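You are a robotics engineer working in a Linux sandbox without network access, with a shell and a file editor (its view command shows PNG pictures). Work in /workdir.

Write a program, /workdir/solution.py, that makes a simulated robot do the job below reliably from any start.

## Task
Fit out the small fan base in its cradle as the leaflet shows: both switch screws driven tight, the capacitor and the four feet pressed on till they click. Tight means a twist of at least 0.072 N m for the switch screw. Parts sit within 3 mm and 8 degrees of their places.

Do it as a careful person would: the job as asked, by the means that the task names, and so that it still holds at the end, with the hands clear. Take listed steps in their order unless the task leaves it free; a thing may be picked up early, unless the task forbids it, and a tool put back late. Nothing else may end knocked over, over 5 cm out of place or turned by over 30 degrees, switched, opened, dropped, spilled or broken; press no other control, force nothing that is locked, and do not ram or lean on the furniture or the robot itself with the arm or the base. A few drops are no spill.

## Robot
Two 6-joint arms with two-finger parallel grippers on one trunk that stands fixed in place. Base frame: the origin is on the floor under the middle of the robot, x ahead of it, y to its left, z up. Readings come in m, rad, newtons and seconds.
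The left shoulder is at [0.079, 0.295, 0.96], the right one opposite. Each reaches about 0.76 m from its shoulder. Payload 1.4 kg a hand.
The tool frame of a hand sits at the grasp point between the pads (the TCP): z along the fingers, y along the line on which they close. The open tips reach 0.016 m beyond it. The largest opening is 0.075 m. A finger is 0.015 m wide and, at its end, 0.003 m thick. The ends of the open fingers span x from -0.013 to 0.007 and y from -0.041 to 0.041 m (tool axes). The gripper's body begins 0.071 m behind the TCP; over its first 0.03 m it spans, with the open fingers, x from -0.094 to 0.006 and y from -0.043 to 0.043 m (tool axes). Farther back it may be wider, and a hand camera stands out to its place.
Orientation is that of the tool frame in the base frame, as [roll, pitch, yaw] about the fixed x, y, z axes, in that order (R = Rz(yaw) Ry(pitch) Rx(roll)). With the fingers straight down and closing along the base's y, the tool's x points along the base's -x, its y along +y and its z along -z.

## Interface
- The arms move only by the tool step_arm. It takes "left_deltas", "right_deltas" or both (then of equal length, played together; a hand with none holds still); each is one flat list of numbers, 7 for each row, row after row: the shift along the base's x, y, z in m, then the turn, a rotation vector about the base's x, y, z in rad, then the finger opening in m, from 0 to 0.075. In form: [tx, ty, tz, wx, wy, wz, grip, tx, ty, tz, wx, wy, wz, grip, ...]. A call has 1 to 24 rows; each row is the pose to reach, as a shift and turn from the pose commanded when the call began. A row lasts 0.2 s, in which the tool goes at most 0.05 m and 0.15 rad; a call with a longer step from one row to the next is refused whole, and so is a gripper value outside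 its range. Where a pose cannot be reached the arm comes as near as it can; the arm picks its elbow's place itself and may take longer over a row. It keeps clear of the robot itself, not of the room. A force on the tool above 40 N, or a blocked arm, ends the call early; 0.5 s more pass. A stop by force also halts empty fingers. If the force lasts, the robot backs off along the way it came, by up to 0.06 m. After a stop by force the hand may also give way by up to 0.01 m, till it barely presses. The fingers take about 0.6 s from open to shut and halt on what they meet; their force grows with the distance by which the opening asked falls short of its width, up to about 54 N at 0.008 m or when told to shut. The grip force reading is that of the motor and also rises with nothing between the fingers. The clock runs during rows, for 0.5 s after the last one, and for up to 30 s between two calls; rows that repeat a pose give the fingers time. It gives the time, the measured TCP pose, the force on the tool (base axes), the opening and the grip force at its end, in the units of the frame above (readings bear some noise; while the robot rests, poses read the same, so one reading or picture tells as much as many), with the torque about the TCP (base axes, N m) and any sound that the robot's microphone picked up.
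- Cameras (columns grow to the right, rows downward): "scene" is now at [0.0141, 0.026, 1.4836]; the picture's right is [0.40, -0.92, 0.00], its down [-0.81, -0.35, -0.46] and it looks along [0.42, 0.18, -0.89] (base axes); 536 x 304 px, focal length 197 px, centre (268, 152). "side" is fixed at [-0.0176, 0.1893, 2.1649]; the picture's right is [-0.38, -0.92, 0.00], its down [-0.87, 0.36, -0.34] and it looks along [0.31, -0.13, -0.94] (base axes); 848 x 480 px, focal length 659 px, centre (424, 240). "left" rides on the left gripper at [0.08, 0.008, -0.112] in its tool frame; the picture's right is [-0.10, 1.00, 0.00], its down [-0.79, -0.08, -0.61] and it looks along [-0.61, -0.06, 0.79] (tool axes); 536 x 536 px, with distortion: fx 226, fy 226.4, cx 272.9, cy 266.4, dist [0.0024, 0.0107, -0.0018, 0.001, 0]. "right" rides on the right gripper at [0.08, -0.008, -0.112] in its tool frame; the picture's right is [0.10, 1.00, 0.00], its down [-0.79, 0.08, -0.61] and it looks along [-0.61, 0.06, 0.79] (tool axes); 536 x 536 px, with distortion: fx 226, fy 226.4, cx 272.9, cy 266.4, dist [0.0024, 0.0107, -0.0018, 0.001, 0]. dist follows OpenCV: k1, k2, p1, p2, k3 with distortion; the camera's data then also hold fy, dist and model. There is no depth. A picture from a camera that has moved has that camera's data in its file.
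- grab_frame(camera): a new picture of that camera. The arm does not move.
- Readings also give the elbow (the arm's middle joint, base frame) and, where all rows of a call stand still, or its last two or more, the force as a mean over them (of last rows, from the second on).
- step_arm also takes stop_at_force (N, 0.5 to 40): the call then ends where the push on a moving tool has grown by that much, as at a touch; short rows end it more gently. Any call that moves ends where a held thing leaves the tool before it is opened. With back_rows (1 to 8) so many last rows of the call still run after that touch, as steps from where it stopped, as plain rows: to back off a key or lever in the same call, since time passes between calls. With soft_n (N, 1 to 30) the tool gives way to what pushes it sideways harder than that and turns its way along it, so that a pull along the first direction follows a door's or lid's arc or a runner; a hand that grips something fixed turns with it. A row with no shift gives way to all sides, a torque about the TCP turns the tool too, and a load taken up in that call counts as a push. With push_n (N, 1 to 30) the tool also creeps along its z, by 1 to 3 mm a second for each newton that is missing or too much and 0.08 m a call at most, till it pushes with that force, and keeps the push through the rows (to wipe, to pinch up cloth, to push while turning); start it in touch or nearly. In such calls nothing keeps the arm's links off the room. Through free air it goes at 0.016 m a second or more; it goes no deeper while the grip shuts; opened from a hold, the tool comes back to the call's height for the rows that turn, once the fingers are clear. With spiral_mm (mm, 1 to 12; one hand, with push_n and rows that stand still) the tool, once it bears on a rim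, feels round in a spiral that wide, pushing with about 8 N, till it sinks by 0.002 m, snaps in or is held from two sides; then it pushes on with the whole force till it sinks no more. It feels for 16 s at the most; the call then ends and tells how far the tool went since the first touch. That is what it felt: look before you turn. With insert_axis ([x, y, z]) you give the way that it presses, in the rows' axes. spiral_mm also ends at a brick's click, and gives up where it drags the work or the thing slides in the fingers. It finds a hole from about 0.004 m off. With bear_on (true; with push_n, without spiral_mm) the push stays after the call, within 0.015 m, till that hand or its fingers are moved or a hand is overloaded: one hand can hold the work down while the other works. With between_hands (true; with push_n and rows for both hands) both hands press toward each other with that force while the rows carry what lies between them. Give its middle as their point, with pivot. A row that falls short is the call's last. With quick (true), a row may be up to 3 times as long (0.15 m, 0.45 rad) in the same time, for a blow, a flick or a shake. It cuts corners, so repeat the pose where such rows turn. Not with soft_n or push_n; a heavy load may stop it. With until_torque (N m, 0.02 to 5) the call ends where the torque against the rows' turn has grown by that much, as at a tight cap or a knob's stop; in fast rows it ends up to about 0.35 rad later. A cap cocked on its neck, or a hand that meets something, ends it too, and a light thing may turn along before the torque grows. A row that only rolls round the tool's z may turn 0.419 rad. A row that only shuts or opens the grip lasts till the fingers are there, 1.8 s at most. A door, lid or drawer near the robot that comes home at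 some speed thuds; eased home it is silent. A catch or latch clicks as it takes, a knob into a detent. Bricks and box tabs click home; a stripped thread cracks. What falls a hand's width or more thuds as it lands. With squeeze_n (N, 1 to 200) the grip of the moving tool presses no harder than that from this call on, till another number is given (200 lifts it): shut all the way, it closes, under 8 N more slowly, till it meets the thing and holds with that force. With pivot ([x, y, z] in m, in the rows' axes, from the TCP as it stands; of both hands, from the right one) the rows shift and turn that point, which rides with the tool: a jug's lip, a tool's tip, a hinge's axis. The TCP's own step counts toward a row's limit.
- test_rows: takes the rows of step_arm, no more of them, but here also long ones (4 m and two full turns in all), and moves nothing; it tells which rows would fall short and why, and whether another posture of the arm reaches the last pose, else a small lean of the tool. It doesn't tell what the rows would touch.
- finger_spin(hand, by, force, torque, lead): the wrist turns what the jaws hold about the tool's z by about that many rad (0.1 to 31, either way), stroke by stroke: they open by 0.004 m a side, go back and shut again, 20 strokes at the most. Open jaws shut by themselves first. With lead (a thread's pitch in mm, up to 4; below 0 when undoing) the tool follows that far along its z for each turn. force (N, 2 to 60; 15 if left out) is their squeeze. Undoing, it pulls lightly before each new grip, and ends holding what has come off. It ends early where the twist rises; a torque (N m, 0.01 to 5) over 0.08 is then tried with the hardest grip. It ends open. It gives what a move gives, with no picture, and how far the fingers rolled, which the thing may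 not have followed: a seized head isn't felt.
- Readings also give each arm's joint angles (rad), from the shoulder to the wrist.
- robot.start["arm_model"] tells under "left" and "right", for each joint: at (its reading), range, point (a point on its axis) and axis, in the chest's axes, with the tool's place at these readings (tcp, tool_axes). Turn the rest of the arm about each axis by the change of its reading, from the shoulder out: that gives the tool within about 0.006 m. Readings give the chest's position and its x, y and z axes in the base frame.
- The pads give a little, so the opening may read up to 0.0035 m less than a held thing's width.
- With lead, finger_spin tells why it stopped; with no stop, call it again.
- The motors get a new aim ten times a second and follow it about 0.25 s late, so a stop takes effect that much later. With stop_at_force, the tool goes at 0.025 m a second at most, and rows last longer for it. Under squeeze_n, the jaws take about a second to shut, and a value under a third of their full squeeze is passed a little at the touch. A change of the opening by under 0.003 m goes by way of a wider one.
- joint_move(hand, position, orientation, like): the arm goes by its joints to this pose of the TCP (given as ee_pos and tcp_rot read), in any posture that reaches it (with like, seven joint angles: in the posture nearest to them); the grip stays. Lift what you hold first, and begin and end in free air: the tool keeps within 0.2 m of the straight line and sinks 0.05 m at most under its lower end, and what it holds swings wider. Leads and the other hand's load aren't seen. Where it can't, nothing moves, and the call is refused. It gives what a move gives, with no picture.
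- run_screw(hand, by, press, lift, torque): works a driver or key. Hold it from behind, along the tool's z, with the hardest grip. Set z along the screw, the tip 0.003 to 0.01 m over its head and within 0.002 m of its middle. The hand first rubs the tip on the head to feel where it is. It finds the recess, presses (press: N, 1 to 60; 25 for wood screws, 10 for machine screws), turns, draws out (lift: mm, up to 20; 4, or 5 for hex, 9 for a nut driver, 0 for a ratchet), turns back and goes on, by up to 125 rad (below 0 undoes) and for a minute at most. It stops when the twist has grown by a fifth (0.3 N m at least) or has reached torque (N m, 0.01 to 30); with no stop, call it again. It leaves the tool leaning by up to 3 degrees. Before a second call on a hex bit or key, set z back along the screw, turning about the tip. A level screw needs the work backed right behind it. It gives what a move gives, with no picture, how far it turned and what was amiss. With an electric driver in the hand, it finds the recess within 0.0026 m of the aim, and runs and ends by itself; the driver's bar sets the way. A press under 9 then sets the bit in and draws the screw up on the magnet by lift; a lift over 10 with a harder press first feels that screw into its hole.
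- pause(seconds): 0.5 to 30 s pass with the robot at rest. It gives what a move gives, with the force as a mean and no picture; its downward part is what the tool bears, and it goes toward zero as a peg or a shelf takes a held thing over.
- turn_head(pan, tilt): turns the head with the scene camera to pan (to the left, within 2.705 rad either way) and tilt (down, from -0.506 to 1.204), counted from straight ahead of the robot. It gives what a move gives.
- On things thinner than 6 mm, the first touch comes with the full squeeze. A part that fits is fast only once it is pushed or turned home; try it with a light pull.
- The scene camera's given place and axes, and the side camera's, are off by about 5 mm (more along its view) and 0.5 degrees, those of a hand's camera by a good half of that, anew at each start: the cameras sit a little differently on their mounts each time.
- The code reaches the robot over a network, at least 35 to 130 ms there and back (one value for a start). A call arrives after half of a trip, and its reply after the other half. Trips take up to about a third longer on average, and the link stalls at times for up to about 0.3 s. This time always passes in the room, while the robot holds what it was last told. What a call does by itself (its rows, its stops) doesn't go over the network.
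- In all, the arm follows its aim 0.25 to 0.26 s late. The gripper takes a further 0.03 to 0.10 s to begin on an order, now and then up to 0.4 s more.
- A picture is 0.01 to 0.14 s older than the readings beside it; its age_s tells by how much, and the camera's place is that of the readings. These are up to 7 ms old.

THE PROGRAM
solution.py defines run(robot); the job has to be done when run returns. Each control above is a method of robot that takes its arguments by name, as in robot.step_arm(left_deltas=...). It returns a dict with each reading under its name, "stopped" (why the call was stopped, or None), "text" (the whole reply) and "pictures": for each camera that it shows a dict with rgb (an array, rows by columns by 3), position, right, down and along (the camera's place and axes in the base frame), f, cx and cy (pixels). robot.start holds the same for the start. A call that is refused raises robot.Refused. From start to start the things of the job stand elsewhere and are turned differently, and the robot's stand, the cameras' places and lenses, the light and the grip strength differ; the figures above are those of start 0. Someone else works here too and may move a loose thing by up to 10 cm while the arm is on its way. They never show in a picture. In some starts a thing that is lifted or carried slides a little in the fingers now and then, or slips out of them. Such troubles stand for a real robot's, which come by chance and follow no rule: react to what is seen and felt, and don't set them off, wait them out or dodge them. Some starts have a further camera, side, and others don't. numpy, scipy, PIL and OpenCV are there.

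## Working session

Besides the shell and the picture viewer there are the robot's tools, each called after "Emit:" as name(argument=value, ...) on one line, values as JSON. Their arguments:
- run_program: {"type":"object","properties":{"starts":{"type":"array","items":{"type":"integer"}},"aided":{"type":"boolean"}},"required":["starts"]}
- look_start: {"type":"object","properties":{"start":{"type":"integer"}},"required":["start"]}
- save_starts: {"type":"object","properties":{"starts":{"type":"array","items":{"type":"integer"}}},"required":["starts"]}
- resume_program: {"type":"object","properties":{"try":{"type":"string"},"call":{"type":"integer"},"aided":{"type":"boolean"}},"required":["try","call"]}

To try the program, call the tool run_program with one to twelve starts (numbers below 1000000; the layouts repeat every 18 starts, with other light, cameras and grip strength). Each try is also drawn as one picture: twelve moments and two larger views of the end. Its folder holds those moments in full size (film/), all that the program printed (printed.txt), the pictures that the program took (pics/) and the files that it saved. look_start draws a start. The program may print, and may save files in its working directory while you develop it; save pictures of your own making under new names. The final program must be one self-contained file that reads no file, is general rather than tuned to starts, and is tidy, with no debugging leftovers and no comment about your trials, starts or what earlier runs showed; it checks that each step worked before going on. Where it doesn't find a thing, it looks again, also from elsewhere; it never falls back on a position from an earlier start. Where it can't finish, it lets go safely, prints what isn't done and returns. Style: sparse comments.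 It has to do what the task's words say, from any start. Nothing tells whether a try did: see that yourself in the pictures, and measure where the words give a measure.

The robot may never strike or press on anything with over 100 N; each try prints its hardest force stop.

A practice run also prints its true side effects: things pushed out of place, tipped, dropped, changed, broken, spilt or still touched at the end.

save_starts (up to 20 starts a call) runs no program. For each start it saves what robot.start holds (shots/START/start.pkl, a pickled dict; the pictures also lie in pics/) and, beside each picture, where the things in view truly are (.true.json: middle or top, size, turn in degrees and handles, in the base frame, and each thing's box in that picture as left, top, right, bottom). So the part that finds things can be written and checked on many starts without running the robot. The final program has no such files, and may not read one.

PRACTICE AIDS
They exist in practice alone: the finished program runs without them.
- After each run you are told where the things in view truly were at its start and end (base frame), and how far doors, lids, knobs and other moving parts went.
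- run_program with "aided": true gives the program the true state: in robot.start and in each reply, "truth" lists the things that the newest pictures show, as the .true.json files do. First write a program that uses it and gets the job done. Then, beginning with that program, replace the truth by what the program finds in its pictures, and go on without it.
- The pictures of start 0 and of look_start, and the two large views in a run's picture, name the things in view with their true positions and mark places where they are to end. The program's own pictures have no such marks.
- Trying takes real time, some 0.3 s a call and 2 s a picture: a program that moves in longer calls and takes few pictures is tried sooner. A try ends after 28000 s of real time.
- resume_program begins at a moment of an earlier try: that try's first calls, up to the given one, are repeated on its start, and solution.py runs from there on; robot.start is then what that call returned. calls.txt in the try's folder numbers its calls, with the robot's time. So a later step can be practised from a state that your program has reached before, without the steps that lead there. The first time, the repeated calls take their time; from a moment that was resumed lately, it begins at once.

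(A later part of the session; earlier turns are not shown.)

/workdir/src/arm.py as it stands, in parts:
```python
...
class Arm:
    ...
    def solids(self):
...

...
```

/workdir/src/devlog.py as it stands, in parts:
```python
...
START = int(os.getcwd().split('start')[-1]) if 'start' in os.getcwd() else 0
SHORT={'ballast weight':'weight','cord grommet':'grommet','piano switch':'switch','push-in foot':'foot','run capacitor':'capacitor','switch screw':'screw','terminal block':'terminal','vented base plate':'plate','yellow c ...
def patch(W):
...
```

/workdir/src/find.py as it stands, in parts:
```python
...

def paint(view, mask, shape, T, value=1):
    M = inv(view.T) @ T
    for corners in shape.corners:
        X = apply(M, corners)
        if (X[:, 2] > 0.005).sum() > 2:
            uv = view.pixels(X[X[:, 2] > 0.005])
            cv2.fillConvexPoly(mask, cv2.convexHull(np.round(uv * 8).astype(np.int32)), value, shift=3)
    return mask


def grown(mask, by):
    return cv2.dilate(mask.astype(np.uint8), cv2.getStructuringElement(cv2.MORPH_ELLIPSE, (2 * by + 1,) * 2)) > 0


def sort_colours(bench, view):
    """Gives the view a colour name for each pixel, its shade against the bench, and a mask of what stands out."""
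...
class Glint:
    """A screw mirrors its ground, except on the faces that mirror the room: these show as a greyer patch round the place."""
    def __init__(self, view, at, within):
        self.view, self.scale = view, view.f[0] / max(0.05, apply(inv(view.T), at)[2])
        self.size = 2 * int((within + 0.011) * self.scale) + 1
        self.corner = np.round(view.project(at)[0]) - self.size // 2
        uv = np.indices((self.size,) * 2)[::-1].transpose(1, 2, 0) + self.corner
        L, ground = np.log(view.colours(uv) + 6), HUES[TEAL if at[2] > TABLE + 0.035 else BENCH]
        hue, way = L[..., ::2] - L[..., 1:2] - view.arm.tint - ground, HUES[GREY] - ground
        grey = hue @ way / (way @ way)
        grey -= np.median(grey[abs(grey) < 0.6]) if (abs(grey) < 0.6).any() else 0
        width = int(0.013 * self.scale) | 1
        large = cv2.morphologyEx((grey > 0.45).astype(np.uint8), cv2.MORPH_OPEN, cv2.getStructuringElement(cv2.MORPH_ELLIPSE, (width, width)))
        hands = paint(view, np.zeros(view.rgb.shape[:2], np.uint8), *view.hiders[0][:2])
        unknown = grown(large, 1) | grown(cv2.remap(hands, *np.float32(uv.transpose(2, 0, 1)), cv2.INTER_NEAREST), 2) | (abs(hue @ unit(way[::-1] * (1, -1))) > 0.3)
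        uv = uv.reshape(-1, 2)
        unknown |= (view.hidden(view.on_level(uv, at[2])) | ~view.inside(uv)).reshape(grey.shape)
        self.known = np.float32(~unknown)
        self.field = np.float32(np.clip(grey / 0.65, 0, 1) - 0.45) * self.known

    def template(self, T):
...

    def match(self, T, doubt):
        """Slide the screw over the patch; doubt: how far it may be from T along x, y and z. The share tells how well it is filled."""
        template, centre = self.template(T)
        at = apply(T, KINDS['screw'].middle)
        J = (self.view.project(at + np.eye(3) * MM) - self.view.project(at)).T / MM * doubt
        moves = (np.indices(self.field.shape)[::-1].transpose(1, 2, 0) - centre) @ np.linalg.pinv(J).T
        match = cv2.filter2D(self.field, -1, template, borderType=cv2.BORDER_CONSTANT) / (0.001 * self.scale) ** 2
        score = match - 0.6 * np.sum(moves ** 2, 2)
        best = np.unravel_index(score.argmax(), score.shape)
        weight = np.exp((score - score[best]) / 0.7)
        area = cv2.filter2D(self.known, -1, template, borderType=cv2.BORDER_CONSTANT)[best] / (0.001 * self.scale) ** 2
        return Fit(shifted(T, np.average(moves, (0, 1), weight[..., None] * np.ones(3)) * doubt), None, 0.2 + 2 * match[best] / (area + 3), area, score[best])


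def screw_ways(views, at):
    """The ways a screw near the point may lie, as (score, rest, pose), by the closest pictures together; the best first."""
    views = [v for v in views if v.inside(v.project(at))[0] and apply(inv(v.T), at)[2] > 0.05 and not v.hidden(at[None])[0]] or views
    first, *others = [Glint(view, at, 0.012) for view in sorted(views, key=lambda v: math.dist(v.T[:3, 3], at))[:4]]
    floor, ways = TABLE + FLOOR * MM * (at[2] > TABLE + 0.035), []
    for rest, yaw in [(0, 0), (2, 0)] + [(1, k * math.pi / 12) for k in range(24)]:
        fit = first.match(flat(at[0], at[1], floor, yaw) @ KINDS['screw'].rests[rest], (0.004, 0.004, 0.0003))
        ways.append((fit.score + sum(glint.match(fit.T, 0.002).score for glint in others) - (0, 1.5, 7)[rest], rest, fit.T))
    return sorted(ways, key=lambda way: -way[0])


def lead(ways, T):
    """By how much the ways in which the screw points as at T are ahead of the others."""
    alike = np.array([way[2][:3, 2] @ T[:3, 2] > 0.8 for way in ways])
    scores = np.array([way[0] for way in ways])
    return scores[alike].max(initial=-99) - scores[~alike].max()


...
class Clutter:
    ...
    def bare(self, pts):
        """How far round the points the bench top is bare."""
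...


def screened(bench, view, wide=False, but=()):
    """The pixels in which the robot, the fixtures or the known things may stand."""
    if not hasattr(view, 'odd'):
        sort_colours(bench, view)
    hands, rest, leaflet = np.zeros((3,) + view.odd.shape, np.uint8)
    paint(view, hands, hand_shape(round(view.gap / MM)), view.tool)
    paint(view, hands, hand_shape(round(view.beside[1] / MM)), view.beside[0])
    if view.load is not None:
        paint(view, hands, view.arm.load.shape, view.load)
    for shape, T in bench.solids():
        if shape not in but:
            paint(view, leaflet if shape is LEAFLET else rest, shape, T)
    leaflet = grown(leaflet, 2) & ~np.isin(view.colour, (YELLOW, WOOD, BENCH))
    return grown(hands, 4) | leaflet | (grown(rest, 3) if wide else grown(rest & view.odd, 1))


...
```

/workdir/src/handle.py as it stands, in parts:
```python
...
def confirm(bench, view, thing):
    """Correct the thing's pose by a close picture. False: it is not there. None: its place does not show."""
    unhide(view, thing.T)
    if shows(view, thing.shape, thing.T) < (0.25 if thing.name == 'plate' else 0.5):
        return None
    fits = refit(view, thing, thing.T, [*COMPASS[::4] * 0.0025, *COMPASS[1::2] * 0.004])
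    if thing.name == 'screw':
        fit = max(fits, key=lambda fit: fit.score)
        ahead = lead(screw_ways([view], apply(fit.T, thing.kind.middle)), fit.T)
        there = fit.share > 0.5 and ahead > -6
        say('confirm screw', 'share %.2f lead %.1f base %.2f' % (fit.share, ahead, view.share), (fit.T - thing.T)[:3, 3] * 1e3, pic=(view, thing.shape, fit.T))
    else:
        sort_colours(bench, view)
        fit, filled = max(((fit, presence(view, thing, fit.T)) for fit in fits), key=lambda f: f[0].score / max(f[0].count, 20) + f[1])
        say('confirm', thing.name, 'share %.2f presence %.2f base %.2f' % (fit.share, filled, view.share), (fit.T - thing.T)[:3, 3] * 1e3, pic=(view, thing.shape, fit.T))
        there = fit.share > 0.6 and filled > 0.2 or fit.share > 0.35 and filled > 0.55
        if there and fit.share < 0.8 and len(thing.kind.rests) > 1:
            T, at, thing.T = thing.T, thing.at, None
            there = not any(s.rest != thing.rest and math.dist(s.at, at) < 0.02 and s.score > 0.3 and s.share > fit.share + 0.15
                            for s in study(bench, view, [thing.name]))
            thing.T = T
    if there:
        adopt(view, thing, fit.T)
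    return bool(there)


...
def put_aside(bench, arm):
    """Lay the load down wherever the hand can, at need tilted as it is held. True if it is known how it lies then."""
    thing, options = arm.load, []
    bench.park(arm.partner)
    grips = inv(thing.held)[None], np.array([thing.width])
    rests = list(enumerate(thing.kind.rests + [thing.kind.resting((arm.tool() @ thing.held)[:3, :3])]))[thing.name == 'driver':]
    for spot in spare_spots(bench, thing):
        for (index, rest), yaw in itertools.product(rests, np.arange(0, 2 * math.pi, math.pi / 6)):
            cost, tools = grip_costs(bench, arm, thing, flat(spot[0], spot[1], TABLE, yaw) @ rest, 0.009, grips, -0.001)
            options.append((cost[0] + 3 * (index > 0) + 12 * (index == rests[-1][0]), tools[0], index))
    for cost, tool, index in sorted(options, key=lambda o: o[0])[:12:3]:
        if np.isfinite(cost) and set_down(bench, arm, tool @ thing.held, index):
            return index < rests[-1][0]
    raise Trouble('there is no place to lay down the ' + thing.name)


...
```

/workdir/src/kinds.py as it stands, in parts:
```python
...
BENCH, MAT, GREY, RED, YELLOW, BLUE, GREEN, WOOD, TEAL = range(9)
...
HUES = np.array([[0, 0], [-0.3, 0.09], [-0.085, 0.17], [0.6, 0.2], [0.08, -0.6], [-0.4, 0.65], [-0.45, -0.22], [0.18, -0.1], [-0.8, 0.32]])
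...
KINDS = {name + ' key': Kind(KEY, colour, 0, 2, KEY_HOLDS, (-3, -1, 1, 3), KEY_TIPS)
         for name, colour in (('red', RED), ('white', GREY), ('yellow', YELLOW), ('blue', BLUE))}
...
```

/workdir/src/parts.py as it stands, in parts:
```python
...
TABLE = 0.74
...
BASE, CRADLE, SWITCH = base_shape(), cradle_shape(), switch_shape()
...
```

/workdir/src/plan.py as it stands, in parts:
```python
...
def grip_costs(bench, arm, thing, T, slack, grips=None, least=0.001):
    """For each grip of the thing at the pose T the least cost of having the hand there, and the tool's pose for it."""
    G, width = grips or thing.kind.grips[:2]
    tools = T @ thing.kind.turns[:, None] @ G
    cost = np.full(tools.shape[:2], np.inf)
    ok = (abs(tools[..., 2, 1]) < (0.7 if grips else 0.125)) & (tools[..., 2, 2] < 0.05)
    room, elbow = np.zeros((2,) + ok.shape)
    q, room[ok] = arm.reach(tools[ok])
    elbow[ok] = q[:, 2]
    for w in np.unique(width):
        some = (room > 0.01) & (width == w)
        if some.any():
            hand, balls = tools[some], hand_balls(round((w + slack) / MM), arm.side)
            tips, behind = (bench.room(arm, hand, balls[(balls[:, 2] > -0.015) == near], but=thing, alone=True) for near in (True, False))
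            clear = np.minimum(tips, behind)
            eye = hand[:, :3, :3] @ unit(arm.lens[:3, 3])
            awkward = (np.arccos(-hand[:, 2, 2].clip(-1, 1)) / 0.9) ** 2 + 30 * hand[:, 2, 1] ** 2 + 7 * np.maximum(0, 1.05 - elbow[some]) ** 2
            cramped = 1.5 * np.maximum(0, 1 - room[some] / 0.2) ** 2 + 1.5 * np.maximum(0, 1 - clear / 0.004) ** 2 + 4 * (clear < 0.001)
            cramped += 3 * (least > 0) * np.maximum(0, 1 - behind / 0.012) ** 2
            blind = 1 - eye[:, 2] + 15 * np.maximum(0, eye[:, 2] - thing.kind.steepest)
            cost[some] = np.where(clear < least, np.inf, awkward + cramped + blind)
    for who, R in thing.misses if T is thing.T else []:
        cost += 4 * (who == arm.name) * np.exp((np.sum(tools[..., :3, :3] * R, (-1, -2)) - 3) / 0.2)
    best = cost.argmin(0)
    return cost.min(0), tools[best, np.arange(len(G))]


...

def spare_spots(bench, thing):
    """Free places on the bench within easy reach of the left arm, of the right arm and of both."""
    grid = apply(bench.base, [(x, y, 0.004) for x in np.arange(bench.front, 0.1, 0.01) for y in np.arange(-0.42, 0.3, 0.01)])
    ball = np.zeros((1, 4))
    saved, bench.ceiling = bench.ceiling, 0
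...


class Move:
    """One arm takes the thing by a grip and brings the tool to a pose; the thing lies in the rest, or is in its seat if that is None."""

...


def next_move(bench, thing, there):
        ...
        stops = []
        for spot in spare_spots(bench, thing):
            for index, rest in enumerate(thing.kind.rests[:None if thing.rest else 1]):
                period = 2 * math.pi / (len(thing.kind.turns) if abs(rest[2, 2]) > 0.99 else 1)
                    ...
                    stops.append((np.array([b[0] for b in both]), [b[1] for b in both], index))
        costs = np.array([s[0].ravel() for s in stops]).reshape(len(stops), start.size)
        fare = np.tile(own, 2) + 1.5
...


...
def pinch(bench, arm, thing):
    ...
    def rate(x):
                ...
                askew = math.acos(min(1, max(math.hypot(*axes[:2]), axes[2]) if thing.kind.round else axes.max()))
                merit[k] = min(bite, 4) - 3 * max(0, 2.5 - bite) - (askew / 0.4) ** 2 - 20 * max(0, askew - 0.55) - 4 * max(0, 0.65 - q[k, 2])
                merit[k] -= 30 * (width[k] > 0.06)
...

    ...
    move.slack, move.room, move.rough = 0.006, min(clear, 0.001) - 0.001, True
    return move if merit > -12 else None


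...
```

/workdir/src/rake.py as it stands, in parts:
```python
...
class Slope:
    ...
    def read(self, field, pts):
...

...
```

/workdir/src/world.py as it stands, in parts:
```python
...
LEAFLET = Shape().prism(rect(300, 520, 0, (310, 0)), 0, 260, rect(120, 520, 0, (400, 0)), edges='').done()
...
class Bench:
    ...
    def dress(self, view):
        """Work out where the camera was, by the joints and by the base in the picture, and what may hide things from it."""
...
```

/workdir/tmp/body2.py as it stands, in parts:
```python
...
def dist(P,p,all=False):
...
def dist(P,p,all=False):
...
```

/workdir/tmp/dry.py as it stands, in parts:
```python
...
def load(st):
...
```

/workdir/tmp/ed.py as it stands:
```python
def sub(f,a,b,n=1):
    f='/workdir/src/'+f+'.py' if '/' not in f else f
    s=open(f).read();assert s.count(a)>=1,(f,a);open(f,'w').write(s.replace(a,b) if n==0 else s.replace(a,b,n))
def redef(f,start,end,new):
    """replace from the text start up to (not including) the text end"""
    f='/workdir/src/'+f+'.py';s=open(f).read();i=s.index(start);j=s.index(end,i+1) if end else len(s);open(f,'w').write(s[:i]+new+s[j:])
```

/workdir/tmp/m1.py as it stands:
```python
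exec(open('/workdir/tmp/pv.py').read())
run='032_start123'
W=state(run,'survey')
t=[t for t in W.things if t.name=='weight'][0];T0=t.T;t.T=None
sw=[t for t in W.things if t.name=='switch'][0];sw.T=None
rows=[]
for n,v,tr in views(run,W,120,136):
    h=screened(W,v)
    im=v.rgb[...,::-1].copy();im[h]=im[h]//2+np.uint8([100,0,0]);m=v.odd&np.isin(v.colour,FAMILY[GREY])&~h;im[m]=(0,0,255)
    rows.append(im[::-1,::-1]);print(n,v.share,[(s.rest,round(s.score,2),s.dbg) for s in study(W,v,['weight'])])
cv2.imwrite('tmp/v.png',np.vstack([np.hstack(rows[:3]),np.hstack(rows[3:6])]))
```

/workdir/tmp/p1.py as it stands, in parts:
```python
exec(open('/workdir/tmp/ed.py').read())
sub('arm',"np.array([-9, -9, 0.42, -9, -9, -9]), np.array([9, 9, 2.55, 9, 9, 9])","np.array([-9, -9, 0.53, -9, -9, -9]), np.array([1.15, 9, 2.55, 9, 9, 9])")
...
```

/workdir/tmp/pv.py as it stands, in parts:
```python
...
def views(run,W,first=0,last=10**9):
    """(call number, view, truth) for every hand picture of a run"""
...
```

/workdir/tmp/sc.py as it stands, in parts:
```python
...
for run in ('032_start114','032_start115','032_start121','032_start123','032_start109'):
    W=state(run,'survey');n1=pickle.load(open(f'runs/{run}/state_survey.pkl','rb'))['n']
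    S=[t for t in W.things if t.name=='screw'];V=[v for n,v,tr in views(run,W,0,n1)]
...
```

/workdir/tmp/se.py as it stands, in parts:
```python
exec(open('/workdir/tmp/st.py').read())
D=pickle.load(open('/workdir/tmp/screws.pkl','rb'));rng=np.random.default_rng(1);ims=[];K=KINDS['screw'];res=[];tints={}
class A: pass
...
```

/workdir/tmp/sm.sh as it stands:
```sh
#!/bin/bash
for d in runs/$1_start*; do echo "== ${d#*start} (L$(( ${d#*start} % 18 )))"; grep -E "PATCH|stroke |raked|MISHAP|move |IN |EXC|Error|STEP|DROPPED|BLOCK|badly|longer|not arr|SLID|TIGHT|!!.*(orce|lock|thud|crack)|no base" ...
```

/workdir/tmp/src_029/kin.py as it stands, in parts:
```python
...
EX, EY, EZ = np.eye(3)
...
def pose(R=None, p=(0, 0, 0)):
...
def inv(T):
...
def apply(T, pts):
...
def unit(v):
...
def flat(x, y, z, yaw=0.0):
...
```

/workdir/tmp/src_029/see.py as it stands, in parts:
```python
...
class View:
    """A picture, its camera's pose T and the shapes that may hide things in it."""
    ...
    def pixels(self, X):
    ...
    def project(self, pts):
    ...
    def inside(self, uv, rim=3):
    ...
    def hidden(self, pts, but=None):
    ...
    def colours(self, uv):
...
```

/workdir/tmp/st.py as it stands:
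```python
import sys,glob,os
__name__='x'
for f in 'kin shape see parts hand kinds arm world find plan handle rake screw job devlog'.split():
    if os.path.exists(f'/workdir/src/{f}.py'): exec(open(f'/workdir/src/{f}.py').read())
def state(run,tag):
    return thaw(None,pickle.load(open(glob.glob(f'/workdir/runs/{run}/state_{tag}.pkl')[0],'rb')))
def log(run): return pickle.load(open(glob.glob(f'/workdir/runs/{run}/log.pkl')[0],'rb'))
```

View /workdir/tmp/v.png

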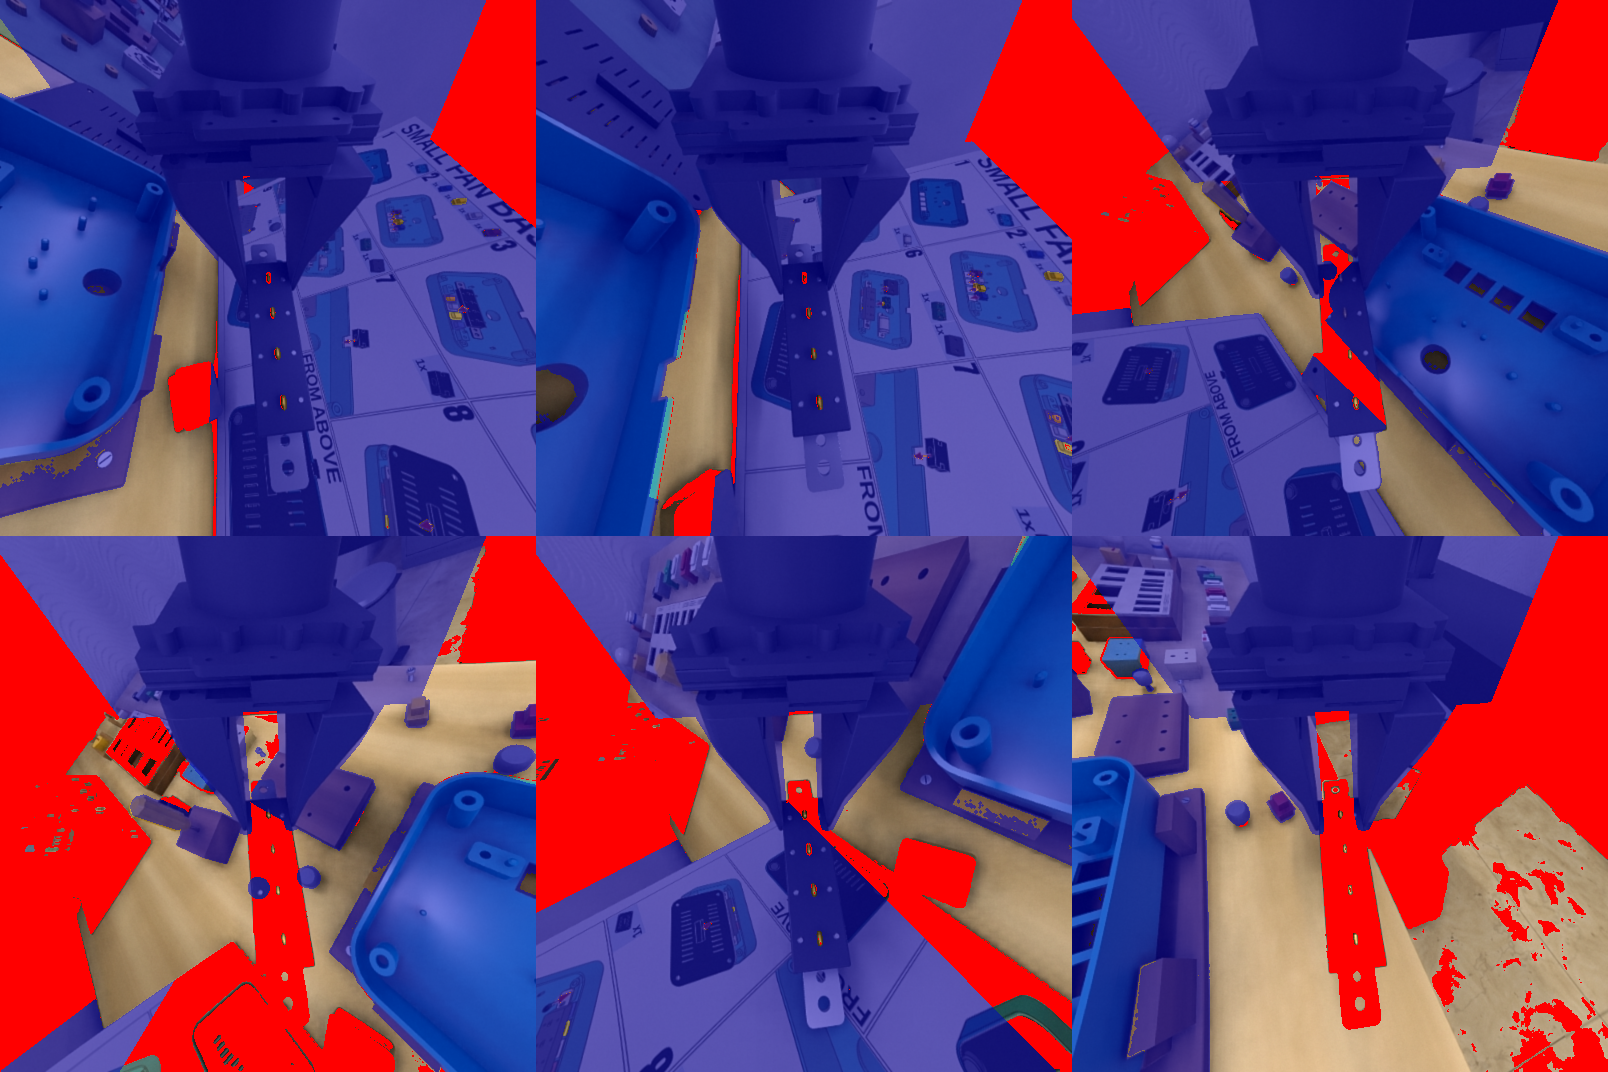

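```bash
cd /workdir && cp -r src bak/src_034 && cat > tmp/p2.py <<'E'
exec(open('/workdir/tmp/ed.py').read())
sub('plan',"+ 7 * np.maximum(0, 1.05 - elbow[some]) ** 2\n","+ 7 * np.maximum(0, 1.05 - elbow[some]) ** 2\n            awkward += 60 * np.maximum(0, 0.7 - elbow[some]) ** 2\n")
redef('plan','def spare_spots','class Move','''def spare_places(bench, thing, rests):
    """Free places within easy reach of the left arm, of the right arm and of both: the ways to lie there, as (rest, pose)."""
    grid = apply(bench.base, [(x, y, 0) for x in np.arange(bench.front, 0.1, 0.01) for y in np.arange(-0.42, 0.3, 0.01)])
    outlines = [ConvexHull(apply(T, shape.hull)[:, :2]).equations for shape, T in bench.solids() if T is not thing.T]

    def free(pts):
        edge = (apply(inv(bench.base), pts)[:, 0] - bench.front + 0.012) / 2
        return np.min([edge, bench.clutter.bare(pts) + 0.005] + [(pts[:, :2] @ e[:, :2].T + e[:, 2]).max(1) for e in outlines], 0)

    spare = free(grid) - thing.shape.ball[3]
    cramped = 3 * np.maximum(0, 0.03 - spare) + 10 * np.maximum(0, 0.008 - spare)
    away = [np.linalg.norm(grid[:, :2] - arm.root[:2], axis=1) for arm in bench.arms]
    for k in {(score + cramped).argmin() for score in (abs(away[0] - 0.38), abs(away[1] - 0.38), np.maximum(*away))}:
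        for index, rest in rests:
            period = 2 * math.pi / (len(thing.kind.turns) if abs(rest[2, 2]) > 0.99 else 1)
            for yaw in np.arange(0, period - 1e-6, math.pi / 6):
                T = flat(grid[k, 0], grid[k, 1], TABLE, yaw) @ rest
                if free(apply(T, thing.shape.skin)).min() > 0.008:
                    yield index, T


''')
redef('plan','        for spot in spare_spots(bench, thing):','        costs = np.array([s[0].ravel()','''        for index, T in spare_places(bench, thing, list(enumerate(thing.kind.rests))[:None if thing.rest else 1]):
            both = [grip_costs(bench, arm, thing, T, 0.009) for arm in bench.arms]
            stops.append((np.array([b[0] for b in both]), [b[1] for b in both], index))
''')
sub('plan',"- 4 * max(0, 0.65 - q[k, 2])","- 25 * max(0, 0.72 - q[k, 2])")
sub('plan',"return move if merit > -12 else None","return move if merit > -6 and clear > -0.0005 else None")
redef('handle',"    for spot in spare_spots(bench, thing):\n        for (index, rest), yaw","    for cost, tool, index in sorted",'''    for index, T in spare_places(bench, thing, rests):
        cost, tools = grip_costs(bench, arm, thing, T, 0.009, grips, -0.001)
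        options.append((cost[0] + 3 * (index > 0) + 12 * (index == rests[-1][0]), tools[0], index))
''')
redef('find','def paint(','def grown','''def paint(view, mask, shape, T, value=1):
    M = inv(view.T) @ T
    for corners in shape.corners:
        X = apply(M, corners)
        if shape is LEAFLET:
            X = (X + (X[:, None] - X) * np.linspace(0, 1, 30)[:, None, None, None]).reshape(-1, 3)
        X = X[X[:, 2] > 0.005]
        if len(X) > 2:
            cv2.fillConvexPoly(mask, cv2.convexHull(np.round(view.pixels(X) * 8).astype(np.int32)), value, shift=3)
    return mask


''')
redef('find',"    for shape, T in bench.solids():\n        if shape not in but:","    leaflet = grown",'''    for shape, T in bench.solids():
        if shape not in (LEAFLET, *but):
            paint(view, rest, shape, T)
    paint(view, leaflet, LEAFLET, bench.base @ pose(None, -EX * 0.006))
''')
E
python tmp/p2.py && python tmp/m1.py; ls -d runs/*/state_survey.pkl | sed 's/runs\///;s/\/state.*//' | tr '\n' ' '
```

```text
122 0.9540229885057471 [(0, np.float64(0.69), (0.9166666666666666, np.float64(0.009778109148054324), -0.322998046875, np.int64(9))), (2, np.float64(0.07), (0.4297520661157025, np.float64(0.02791327732212688), -0.322998046875, np.int64(9))), (2, np.float64(0.05), (0.4068965517241379, np.float64(0.02791327732212688), -0.322998046875, np.int64(9))), (2, np.float64(-0.34), (0.04430379746835443, np.float64(0.055275796259946774), -0.6, np.int64(16))), (2, np.float64(-0.33), (0.05970149253731343, np.float64(0.055275796259946844), -0.6, np.int64(16))), (1, np.float64(-0.45), (0.05517241379310345, np.float64(0.07156195027199297), -0.6, np.int64(16)))]
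124 0.9644970414201184 []
128 0.7945945945945946 []
130 0.9851851851851852 [(0, np.float64(-0.26), (0.07446808510638298, np.float64(0.04561509820427634), -0.6, np.int64(15))), (0, np.float64(-0.36), (0.10752688172043011, np.float64(0.06446434580635226), -0.6, np.int64(15)))]
132 0.8026315789473685 [(0, np.float64(0.55), (0.916083916083916, np.float64(0.011943424684635382), -0.1439208984375, np.int64(13)))]
134 0.975 []
010_start9 012_start14 012_start17 012_start2 012_start26 012_start27 012_start32 012_start35 012_start38 012_start41 012_start48 012_start50 017_start14 017_start17 017_start2 017_start20 017_start26 017_start32 017_start35 017_start38 017_start50 017_start8 018_start12 018_start14 018_start2 018_start20 018_start32 027_start0 027_start10 027_start17 027_start2 027_start20 027_start24 027_start27 027_start32 027_start5 027_start6 029_start36 029_start37 029_start39 029_start40 029_start41 029_start43 029_start46 029_start49 029_start51 029_start53 029_start56 029_start60 030_start72 030_start73 030_start74 030_start75 030_start76 030_start77 030_start79 030_start81 030_start82 030_start84 030_start86 030_start88 031_start90 031_start93 032_start108 032_start109 032_start111 032_start112 032_start113 032_start114 032_start115 032_start116 032_start119 032_start121 032_start123 032_start124 
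```

```bash
cd /workdir && python - <<'E'
exec(open('/workdir/tmp/ed.py').read())
sub('find',"""None, None, None]).reshape(-1, 3)
""","""None, None, None]).reshape(-1, 3)
            X = X[abs(X[:, :2]).max(1) < 1.5 * X[:, 2]]
""")
E
python tmp/m1.py | cut -c1-120
cat > tmp/sd.py <<'E'
# labelled screw crops
exec(open('/workdir/tmp/pv.py').read())
data=[]
runs=[r.split('/')[1] for r in sorted(glob.glob('runs/*/state_survey.pkl'))]
runs=[r for r in runs if r[:3] in ('029','030','031','032') or int(r.split('start')[1])%18 in (8,17) and r[:3]>='017']
for run in runs:
  try:
    W=state(run,'survey');n1=pickle.load(open(f'runs/{run}/state_survey.pkl','rb'))['n']
    L=log(run);tr={}
    for l in [L['start'].get('truth')]+[c[2].get('truth') for c in L['calls'][:n1]]:
        for t in l or []:
            if t['name']=='switch screw': tr[tuple(np.round(t['centre'],2))]=t
    S=[t for t in W.things if t.name=='screw'];V=[v for n,v,_ in views(run,W,0,n1)]
    for v in V[:12]:
        if v.arm.tint_doubt>0.2: sort_colours(W,v)
    for s in S:
        at=s.at;T=s.T;s.T=None
        t=min(tr.values(),key=lambda t:np.linalg.norm(t['centre']-at))
        if np.linalg.norm(t['centre']-at)<0.025:
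            for v in V: W.dress(v);v.hiders+=[(BASE,W.base,0),(CRADLE,W.base,0)]
            vs=sorted([v for v in V if v.inside(v.project(at))[0] and apply(inv(v.T),at)[2]>0.05 and not v.hidden(at[None])[0]],key=lambda v:math.dist(v.T[:3,3],at))[:4]
            G=[]
            for v in vs:
                g=Glint(v,at,0.012);uv=np.indices((g.size,)*2)[::-1].transpose(1,2,0)+g.corner
                G.append(dict(rgb=v.colours(uv),known=g.known,corner=g.corner,scale=g.scale,size=g.size,tint=v.arm.tint,cam=(v.T,v.f,v.c,v.dist)))
            data.append((run,at,t['tilt'],t['yaw'],s.rest,G));print(run,t['tilt'],s.rest,len(G),flush=True)
        s.T=T
  except Exception as e: print(run,'ERR',repr(e)[:100])
pickle.dump(data,open('tmp/screws.pkl','wb'))
E
timeout 570 python tmp/sd.py | awk '{print $2,$3}' | sort | uniq -c
```

```text
122 0.9540229885057471 [(2, np.float64(-0.34), (0.04430379746835443, np.float64(0.055275796259946774), -0.6, np.int64(16
124 0.9644970414201184 []
128 0.7945945945945946 []
130 0.9851851851851852 [(0, np.float64(-0.26), (0.07446808510638298, np.float64(0.04561509820427634), -0.6, np.int64(15)
132 0.8026315789473685 [(0, np.float64(0.55), (0.916083916083916, np.float64(0.011943350318650622), -0.14404296875, np.i
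134 0.975 []
     67 0 0
      1 0 1
      7 0 2
      3 78 1
      4 ERR AttributeError("'Bench'
```

```bash
cd /workdir && sed -i "s/^runs=\[r for r in runs if .*/runs=[r for r in runs if int(r.split('start')[1])%18 in (8,17) and r[:3]<'027']/; s/^data=\[\]/data=pickle.load(open('tmp\/screws.pkl','rb'))/; s/W=state(run,'survey');n1/W=state(run,'survey');W.learning=False;n1/" tmp/sd.py && timeout 500 python tmp/sd.py
```

```text
012_start17 0 0 4
012_start17 78 1 4
012_start26 0 0 3
012_start26 78 1 3
012_start35 0 0 4
012_start35 78 1 4
017_start17 0 0 4
017_start17 78 1 4
017_start26 0 0 3
017_start26 0 1 2
017_start35 0 0 4
017_start35 78 1 4
017_start8 78 1 4
017_start8 0 0 4
```

```bash
cd /workdir && cat > tmp/se.py <<'E'
exec(open('/workdir/tmp/st.py').read())
from multiprocessing import Pool
data=pickle.load(open('tmp/screws.pkl','rb'))
def mk(d,g0,off,w):
    g=Glint.__new__(Glint);v=View.__new__(View);v.T,v.f,v.c,v.dist=d['cam'];g.view=v;g.corner,g.scale,g.size,g.known=d['corner'],d['scale'],d['size'],d['known']
    L=np.log(d['rgb']+6);hue=L[...,::2]-L[...,1:2]-d['tint'];way=HUES[GREY];grey=hue@way/(way@way)
    grey-=np.median(grey[abs(grey)<0.6]);g.grey=grey
    g.field=np.float32(np.clip(grey/g0,0,1)-off)*g.known
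    return g
def one(a):
    (run,at,tilt,yaw,rest,G),p=a
    first,*others=[mk(d,*p) for d in G];sc=[]
    for r,y in [(0,0)]+[(1,k*math.pi/6) for k in range(12)]:
        fit=first.match(flat(at[0],at[1],TABLE,y)@KINDS['screw'].rests[r],(0.004,0.004,0.0003))
        sc.append(fit.score+sum(g.match(fit.T,0.002).score for g in others))
    return sc[0]-max(sc[1:]),max(sc),fit.share
if 1:
    for p in eval(sys.argv[1]):
        R=np.array([one((d,p)) for d in data]);up=np.array([d[2]==0 for d in data])
        print(p,'standing',np.sort(R[up,0])[[0,1,2,3,5,10,40]],'lying',np.sort(R[~up,0])[::-1],'score',np.median(R[:,1]).round(),[data[k][0] for k in np.nonzero(up)[0][np.argsort(R[up,0])[:3]]],flush=True)
E
timeout 580 python tmp/se.py "[(0.65,0.45,0),(0.8,0.45,0),(0.8,0.55,0),(0.65,0.6,0),(1.0,0.5,0)]"
```

```text
(0.65, 0.45, 0) standing [-7.1 -6.4 -4.7 -4.6 -0.1  4.9 17.1] lying [ -7.9 -20.9 -25.4 -31.7 -33.8 -34.2 -35.6 -37.  -45.6] score 83.0 ['030_start84', '030_start72', '030_start81']
(0.8, 0.45, 0) standing [-3.4 -1.5 -0.9  0.1  5.   7.8 19.1] lying [  1.4  -8.2 -17.9 -20.  -22.1 -23.3 -23.8 -26.6 -33.5] score 74.0 ['030_start84', '029_start49', '032_start121']
(0.8, 0.55, 0) standing [-0.2  3.8  3.9  4.1  8.4 12.8 25.6] lying [ 13.6   3.5  -8.1 -10.4 -10.9 -10.9 -12.1 -13.7 -21.9] score 54.0 ['029_start49', '030_start84', '032_start121']
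(0.65, 0.6, 0) standing [-0.5  2.9  3.3  3.7  8.8 12.4 25.6] lying [ 10.6  -2.9 -13.8 -15.  -15.4 -15.8 -17.6 -18.  -28.3] score 53.0 ['029_start49', '032_start121', '030_start72']
(1.0, 0.5, 0) standing [ 0.9  4.6  4.8  5.8  9.4 13.3 25.4] lying [ 17.    8.7  -1.3  -2.7  -3.6  -6.5  -7.4  -7.9 -13.6] score 52.0 ['029_start49', '032_start121', '030_start72']
```

```bash
cd /workdir && cat > tmp/se2.py <<'E'
sys_argv=['x','[]'];import sys;sys.argv=sys_argv
exec(open('/workdir/tmp/se.py').read())
p=(0.8,0.5,0);R=np.array([one((d,p)) for d in data]);up=np.array([d[2]==0 for d in data])
pick=list(np.nonzero(up)[0][np.argsort(R[up,0])[:5]])+list(np.nonzero(~up)[0][np.argsort(-R[~up,0])[:4]])
rows=[]
for k in pick:
    d=data[k];row=[];txt=[]
    for g0 in d[5]:
        g=mk(g0,*p);h=int(0.012*g.scale);c=g.size//2;s=np.s_[c-h:c+h+1,c-h:c+h+1]
        f=lambda a:cv2.resize(np.clip(a,0,255).astype(np.uint8),(110,110),interpolation=cv2.INTER_CUBIC)
        t=g.template(flat(d[1][0],d[1][1],TABLE)@KINDS['screw'].rests[0])[0]
        row+=[f(g0['rgb'][s][...,::-1]*1.2),f(np.repeat(((g.field+0.5)*255)[s][...,None],3,2)),f(np.repeat(np.pad(t,h-len(t)//2)[...,None]*255,3,2))]
        r=unit(d[1]-g.view.T[:3,3]);txt.append((round(1e3*math.dist(d[1],g.view.T[:3,3])),round(math.degrees(math.acos(-r[2])))))
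    while len(row)<12: row.append(row[0]*0)
    rows.append(np.hstack(row));print(d[0],d[2],R[k].round(1),txt)
cv2.imwrite('tmp/v.png',np.vstack(rows))
E
python tmp/se2.py
```

```text
029_start49 0 [-0.8 35.4  1. ] [(298, 21), (335, 21)]
030_start84 0 [ 0.2 57.8  0.5] [(197, 9), (332, 17), (376, 32), (397, 38)]
032_start121 0 [ 2.4 87.7  0.6] [(253, 34), (268, 32), (293, 24), (308, 34)]
030_start72 0 [ 3.  86.1  0.6] [(349, 28), (375, 36), (377, 24), (381, 35)]
030_start81 0 [ 3.8 69.3  0.5] [(307, 5), (336, 22), (360, 31), (364, 30)]
017_start8 78 [ 7.6 13.7 -0.1] [(314, 11), (318, 6), (349, 25), (379, 34)]
017_start17 78 [-2.3 32.8 -0.1] [(317, 8), (325, 10), (329, 17), (336, 25)]
029_start53 78 [-14.   60.8   0.1] [(317, 6), (331, 11), (334, 17), (341, 26)]
012_start26 78 [-14.4  16.2   0.2] [(327, 16), (403, 38), (404, 33)]
```

View /workdir/tmp/v.png

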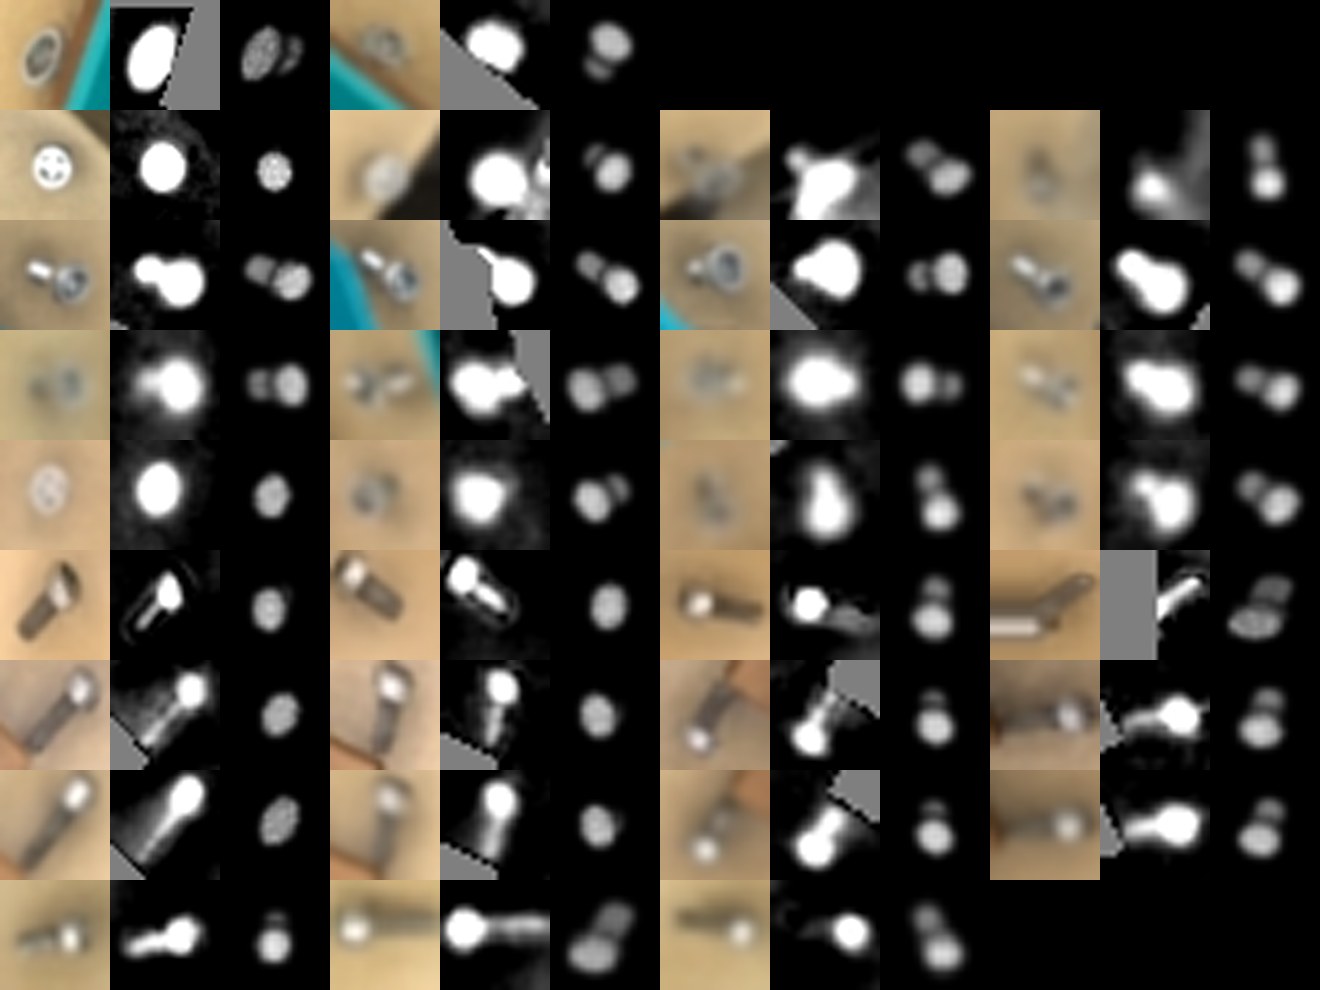

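```bash
cd /workdir && cat > tmp/se3.py <<'E'
import sys;ARG=sys.argv[1];sys.argv=['x','[]']
exec(open('/workdir/tmp/se.py').read())
import os
if not os.path.exists('tmp/se3.pkl'):
    out=[]
    for d in data:
        G=[mk(g,0.65,0.45,0) for g in d[5]];at=d[1];ways=[]
        for r,y in [(0,0)]+[(1,k*math.pi/6) for k in range(12)]:
            fit=G[0].match(flat(at[0],at[1],TABLE,y)@KINDS['screw'].rests[r],(0.004,0.004,0.0003))
            ways.append([g.template(fit.T) for g in G])
        out.append((d[2],[(g.grey,g.known,g.scale) for g in G],ways))
    pickle.dump(out,open('tmp/se3.pkl','wb'))
out=pickle.load(open('tmp/se3.pkl','rb'))
def score(g,tc,top,sig,lo):
    grey,known,scale=g;t,c=tc
    if sig: t=cv2.GaussianBlur(t,(0,0),sig)
    F=np.float32(np.clip(grey,lo,top)-lo)*known
    f=lambda a,k:cv2.filter2D(a,-1,k,borderType=cv2.BORDER_CONSTANT)
    num,den=f(F,t),f(known,t*t)+0.05*np.sum(t*t)
    d2=np.sum((np.indices(F.shape)[::-1].transpose(1,2,0)-c)**2,2)/(0.002*scale)**2
    return (np.maximum(num,0)**2/den/(0.001*scale)**2-0.6*d2).max()
for p in eval(ARG):
    R=[]
    for tilt,G,ways in out:
        s=[sum(score(g,tc,*p) for g,tc in zip(G,w)) for w in ways];R.append((s[0]-max(s[1:]))/max(s)*100)
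    R=np.array(R);up=np.array([o[0]==0 for o in out])
    print(p,'standing',np.sort(R[up])[[0,1,2,3,5,10,40]],'lying',np.sort(R[~up])[::-1],flush=True)
E
timeout 580 python tmp/se3.py "[(1.0,0,0),(1.0,0.8,0),(1.0,1.2,0),(1.5,0.8,0),(0.6,0.8,0),(0.6,1.3,0),(1.5,0.8,0.1)]"
```

```text
(1.0, 0, 0) standing [-8.8  3.3  6.9 10.9 15.4 18.5 28.3] lying [-13.  -13.5 -15.5 -24.  -25.6 -26.9 -27.5 -30.6 -31.9]
(1.0, 0.8, 0) standing [-8.5  2.4  8.5 10.  13.9 18.  27. ] lying [-12.  -12.6 -15.2 -22.5 -23.4 -25.4 -25.5 -28.5 -31. ]
(1.0, 1.2, 0) standing [-5.9  1.8  9.4  9.7 12.2 17.  25.4] lying [-11.1 -11.4 -14.7 -20.9 -21.8 -23.7 -24.2 -26.6 -30.5]
(1.5, 0.8, 0) standing [-8.3  8.8 11.4 12.  15.9 19.7 28.7] lying [ -8.9  -9.9 -10.6 -18.5 -21.1 -22.2 -23.1 -23.9 -27.3]
(0.6, 0.8, 0) standing [-14.5  -0.1   3.9   3.9   7.   12.3  22.2] lying [-26.  -26.1 -30.9 -33.4 -34.2 -36.5 -38.2 -41.1 -51. ]
(0.6, 1.3, 0) standing [-6.8 -1.4  4.8  6.1  6.8 11.2 21.2] lying [-24.1 -24.2 -28.4 -31.4 -31.5 -33.5 -35.7 -37.8 -49.1]
(1.5, 0.8, 0.1) standing [-5.4 12.5 12.8 14.  19.6 22.4 31.4] lying [ -0.7  -4.1  -4.4 -15.8 -18.1 -19.4 -21.3 -21.9 -25.6]
```

```bash
cd /workdir && cat > tmp/p3.py <<'E'
exec(open('/workdir/tmp/ed.py').read())
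sub('find',"        self.known = np.float32(~unknown)\n","        self.known, self.grey = np.float32(~unknown), np.float32(grey.clip(0, 1) * ~unknown)\n")
sub('find',"""        match = cv2.filter2D(self.field, -1, template, borderType=cv2.BORDER_CONSTANT) / (0.001 * self.scale) ** 2
""","""        match = self.slide(self.field, template)
""")
sub('find',"""        area = cv2.filter2D(self.known, -1, template, borderType=cv2.BORDER_CONSTANT)[best] / (0.001 * self.scale) ** 2
""","""        area = self.slide(self.known, template)[best]
""")
sub('find',"    def match(self, T, doubt):",'''    def slide(self, picture, template):
        return cv2.filter2D(picture, -1, template, borderType=cv2.BORDER_CONSTANT) / (0.001 * self.scale) ** 2

    def likeness(self, T):
        """How much of the patch a screw within some 2 mm of T accounts for, however brightly it shines."""
        template, centre = self.template(T)
        template = cv2.GaussianBlur(template, (0, 0), 0.8)
        away = np.sum((np.indices(self.grey.shape)[::-1].transpose(1, 2, 0) - centre) ** 2, 2) / (0.002 * self.scale) ** 2
        return np.max(self.slide(self.grey, template) ** 2 / (self.slide(self.known + 0.05, template ** 2) + 1e-6) - 0.6 * away)

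    def match(self, T, doubt):''')
redef('find',"        ways.append((fit.score + sum(glint.match","\n\n\ndef lead",'''        ways.append((sum(glint.likeness(fit.T) for glint in glints), rest, fit.T))
    best = max(1, *(way[0] for way in ways))
    return sorted(((100 * score / best - (0, 3, 12)[rest], rest, T) for score, rest, T in ways), key=lambda way: -way[0])''')
sub('find',"    first, *others = [Glint","    glints = [Glint")
sub('find',"fit = first.match(","fit = glints[0].match(")
sub('find',"as (score, rest, pose), by the closest","as (score up to 100, rest, pose), by the closest")
sub('find',"""    alike = np.array([way[2][:3, 2] @ T[:3, 2] > 0.8 for way in ways])""","""    alike = np.array([way[2][:3, 2] @ T[:3, 2] > 0.8 for way in ways])""")
sub('handle',"fit.share > 0.5 and ahead > -6","fit.share > 0.5 and ahead > -12")
E
python tmp/p3.py; cat > tmp/se4.py <<'E'
import sys;sys.argv=['x','[]']
exec(open('/workdir/tmp/se.py').read())
class V: pass
_G=Glint
def Glint_(v,at,w):
    g=v.g;g.grey=np.float32(g.grey.clip(0,1)*g.known);return g
res=[]
for d in data:
    G=[mk(g,0.65,0.45,0) for g in d[5]]
    for g in G: g.view.g=g;g.view.inside=lambda uv:[True];g.view.hiders=[]
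    Glint=Glint_
    w=screw_ways([g.view for g in G],d[1]);w1=screw_ways([G[0].view],d[1]);Glint=_G
    res.append((d[2],w[0][1],round(lead(w,w[0][2])),w1[0][1],round(lead(w1,w[0][2])),d[0]))
for r in res:
    if (r[0]>0)!=(r[1]>0) or r[2]<10 or r[0]>0 or r[4]<0: print(r)
print(len(res))
E
time python tmp/se4.py
```

```text
(0, 0, 27, 2, -6, '027_start17')
(78, 1, 10, 1, 5, '027_start17')
(0, 0, 10, 2, -1, '029_start37')
(0, 0, 10, 2, -1, '029_start39')
(0, 0, 17, 2, -2, '029_start40')
(0, 0, 11, 2, -6, '029_start41')
(0, 0, 10, 2, -1, '029_start41')
(0, 0, 1, 2, -1, '029_start43')
(0, 0, 3, 2, -3, '029_start43')
(0, 0, 15, 2, -4, '029_start46')
(0, 0, 7, 0, 1, '029_start46')
(0, 0, 6, 0, 7, '029_start49')
(0, 0, 9, 2, -4, '029_start51')
(78, 1, 9, 1, 3, '029_start53')
(0, 0, 18, 2, -1, '029_start56')
(0, 0, 6, 0, 4, '029_start60')
(0, 0, 20, 2, -2, '030_start73')
(0, 0, 5, 0, 6, '030_start75')
(0, 0, 2, 2, -3, '030_start76')
(0, 0, 6, 0, 1, '030_start77')
(0, 0, 5, 0, 5, '030_start79')
(0, 0, 12, 2, -2, '030_start79')
(0, 0, 11, 2, -3, '030_start81')
(0, 0, 10, 2, -1, '030_start81')
(0, 0, 17, 2, -1, '030_start82')
(0, 0, 9, 0, 2, '030_start82')
(0, 0, 3, 2, -6, '030_start84')
(0, 0, 8, 2, -6, '030_start86')
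(0, 0, 25, 2, -1, '030_start88')
(0, 0, 6, 2, -1, '032_start114')
(0, 0, 6, 2, -3, '032_start114')
(0, 0, 1, 2, -1, '032_start115')
(0, 0, 17, 2, -2, '032_start115')
(78, 1, 15, 1, 15, '032_start116')
(0, 0, 14, 2, -1, '032_start121')
(0, 0, 4, 2, -2, '032_start123')
(78, 1, 11, 1, 7, '012_start17')
(78, 1, 14, 1, 11, '012_start26')
(78, 1, 10, 1, 5, '012_start35')
(0, 0, 25, 1, -41, '017_start17')
(78, 1, 9, 1, 7, '017_start17')
(0, 1, 4, 1, 6, '017_start26')
(78, 1, 9, 1, 8, '017_start35')
(78, 1, 12, 0, -23, '017_start8')
(0, 0, 16, 2, -1, '017_start8')
92
real	0m46.599s
user	0m45.142s
sys	0m0.218s
```

```bash
cd /workdir && grep PATCH runs/03[012]_*/log.txt | sed 's/array//g;s/runs\///;s/\/log.txt//' | grep -v "screw.*), 2)" | cut -c1-250; python - <<'E'
import pickle,numpy as np
D=pickle.load(open('/workdir/tmp/truth18.pkl','rb'))
names={}
for L,(B,tr) in D.items():
    for t in tr:
        if 'centre' in t:
            p=np.linalg.inv(B)@np.r_[t['centre'],1]*1e3
            if -300<p[0]<200 and -430<p[1]<350: names.setdefault(t['name'],[]).append((L,int(p[0]),int(p[1])))
for n,v in sorted(names.items()):
    a=np.array(v);print(n,len(v),a[:,1].min(),a[:,1].max(),a[:,2].min(),a[:,2].max())
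E
```

```text
030_start73:54 110s PATCH grommet [ 96. 129.   8.] 14.0 0 had [(([ 96. , 128.4,   7.4]), 3)]
030_start77:67 165s PATCH grommet [-40. 138.   8.] -82.0 0 had [(([-39. , 137.4,   6.6]), 2)]
030_start79:65 166s PATCH foot [  69. -153.    8.] 56.0 58 had [(([-162.8, -224.9,   12.1]), 0), (([ 123. , -149.3,   11.9]), 0), (([  67.6, -317.4,    9.8]), 2), (([  63. , -156. ,   12.1]), 0)]
030_start81:53 123s PATCH terminal [  71.4 -128.     7. ] 48.0 0 had [(([  71.4, -126.3,    6.7]), 3)]
032_start111:85 182s PATCH foot [103. -64.  12.] 57.0 0 had [(([  92.1, -245.9,   11.5]), 0), (([-196.5, -102.2,   11.5]), 0), (([ -50., -336.,   12.]), 0), (([-104.6,  435.5,    8.6]), 1)]
032_start115:58 122s PATCH foot [  69. -153.    8.] 56.0 58 had [(([-158.5, -222. ,   12.1]), 0), (([  67.9, -315.1,    9.1]), 2), (([ 122.9, -147.1,   11.3]), 0), (([  57. , -153.7,   11.8]), 0)]
032_start121:86 203s PATCH capacitor [-234.   28.   13.] 44.0 0 had [(([-233.9,   29.4,   12.4]), 1)]
ballast weight 17 -185 120 -334 -20
blue piano key 17 -219 105 -6 248
bulb holder 3 84 85 -425 -425
capacitor socket 1 5 5 -420 -420
cord grommet 17 -201 96 23 302
parts block 16 -35 -26 -249 -224
piano switch 17 -223 -123 -143 250
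plate rest 12 -21 53 208 225
push-in foot 68 -219 127 -396 148
red piano key 17 -228 131 -127 320
run capacitor 17 -234 86 -359 27
small fan base 17 0 0 0 0
switch screw 34 -235 137 -364 126
terminal block 17 -189 124 -357 -127
three-pin socket 13 -75 -74 -390 -389
tool block 10 58 154 -319 -275
vented base plate 17 -22 49 219 310
white piano key 17 -230 -95 -48 292
yellow cross screwdriver 16 58 161 -320 -273
yellow piano key 17 -209 115 -278 302
```

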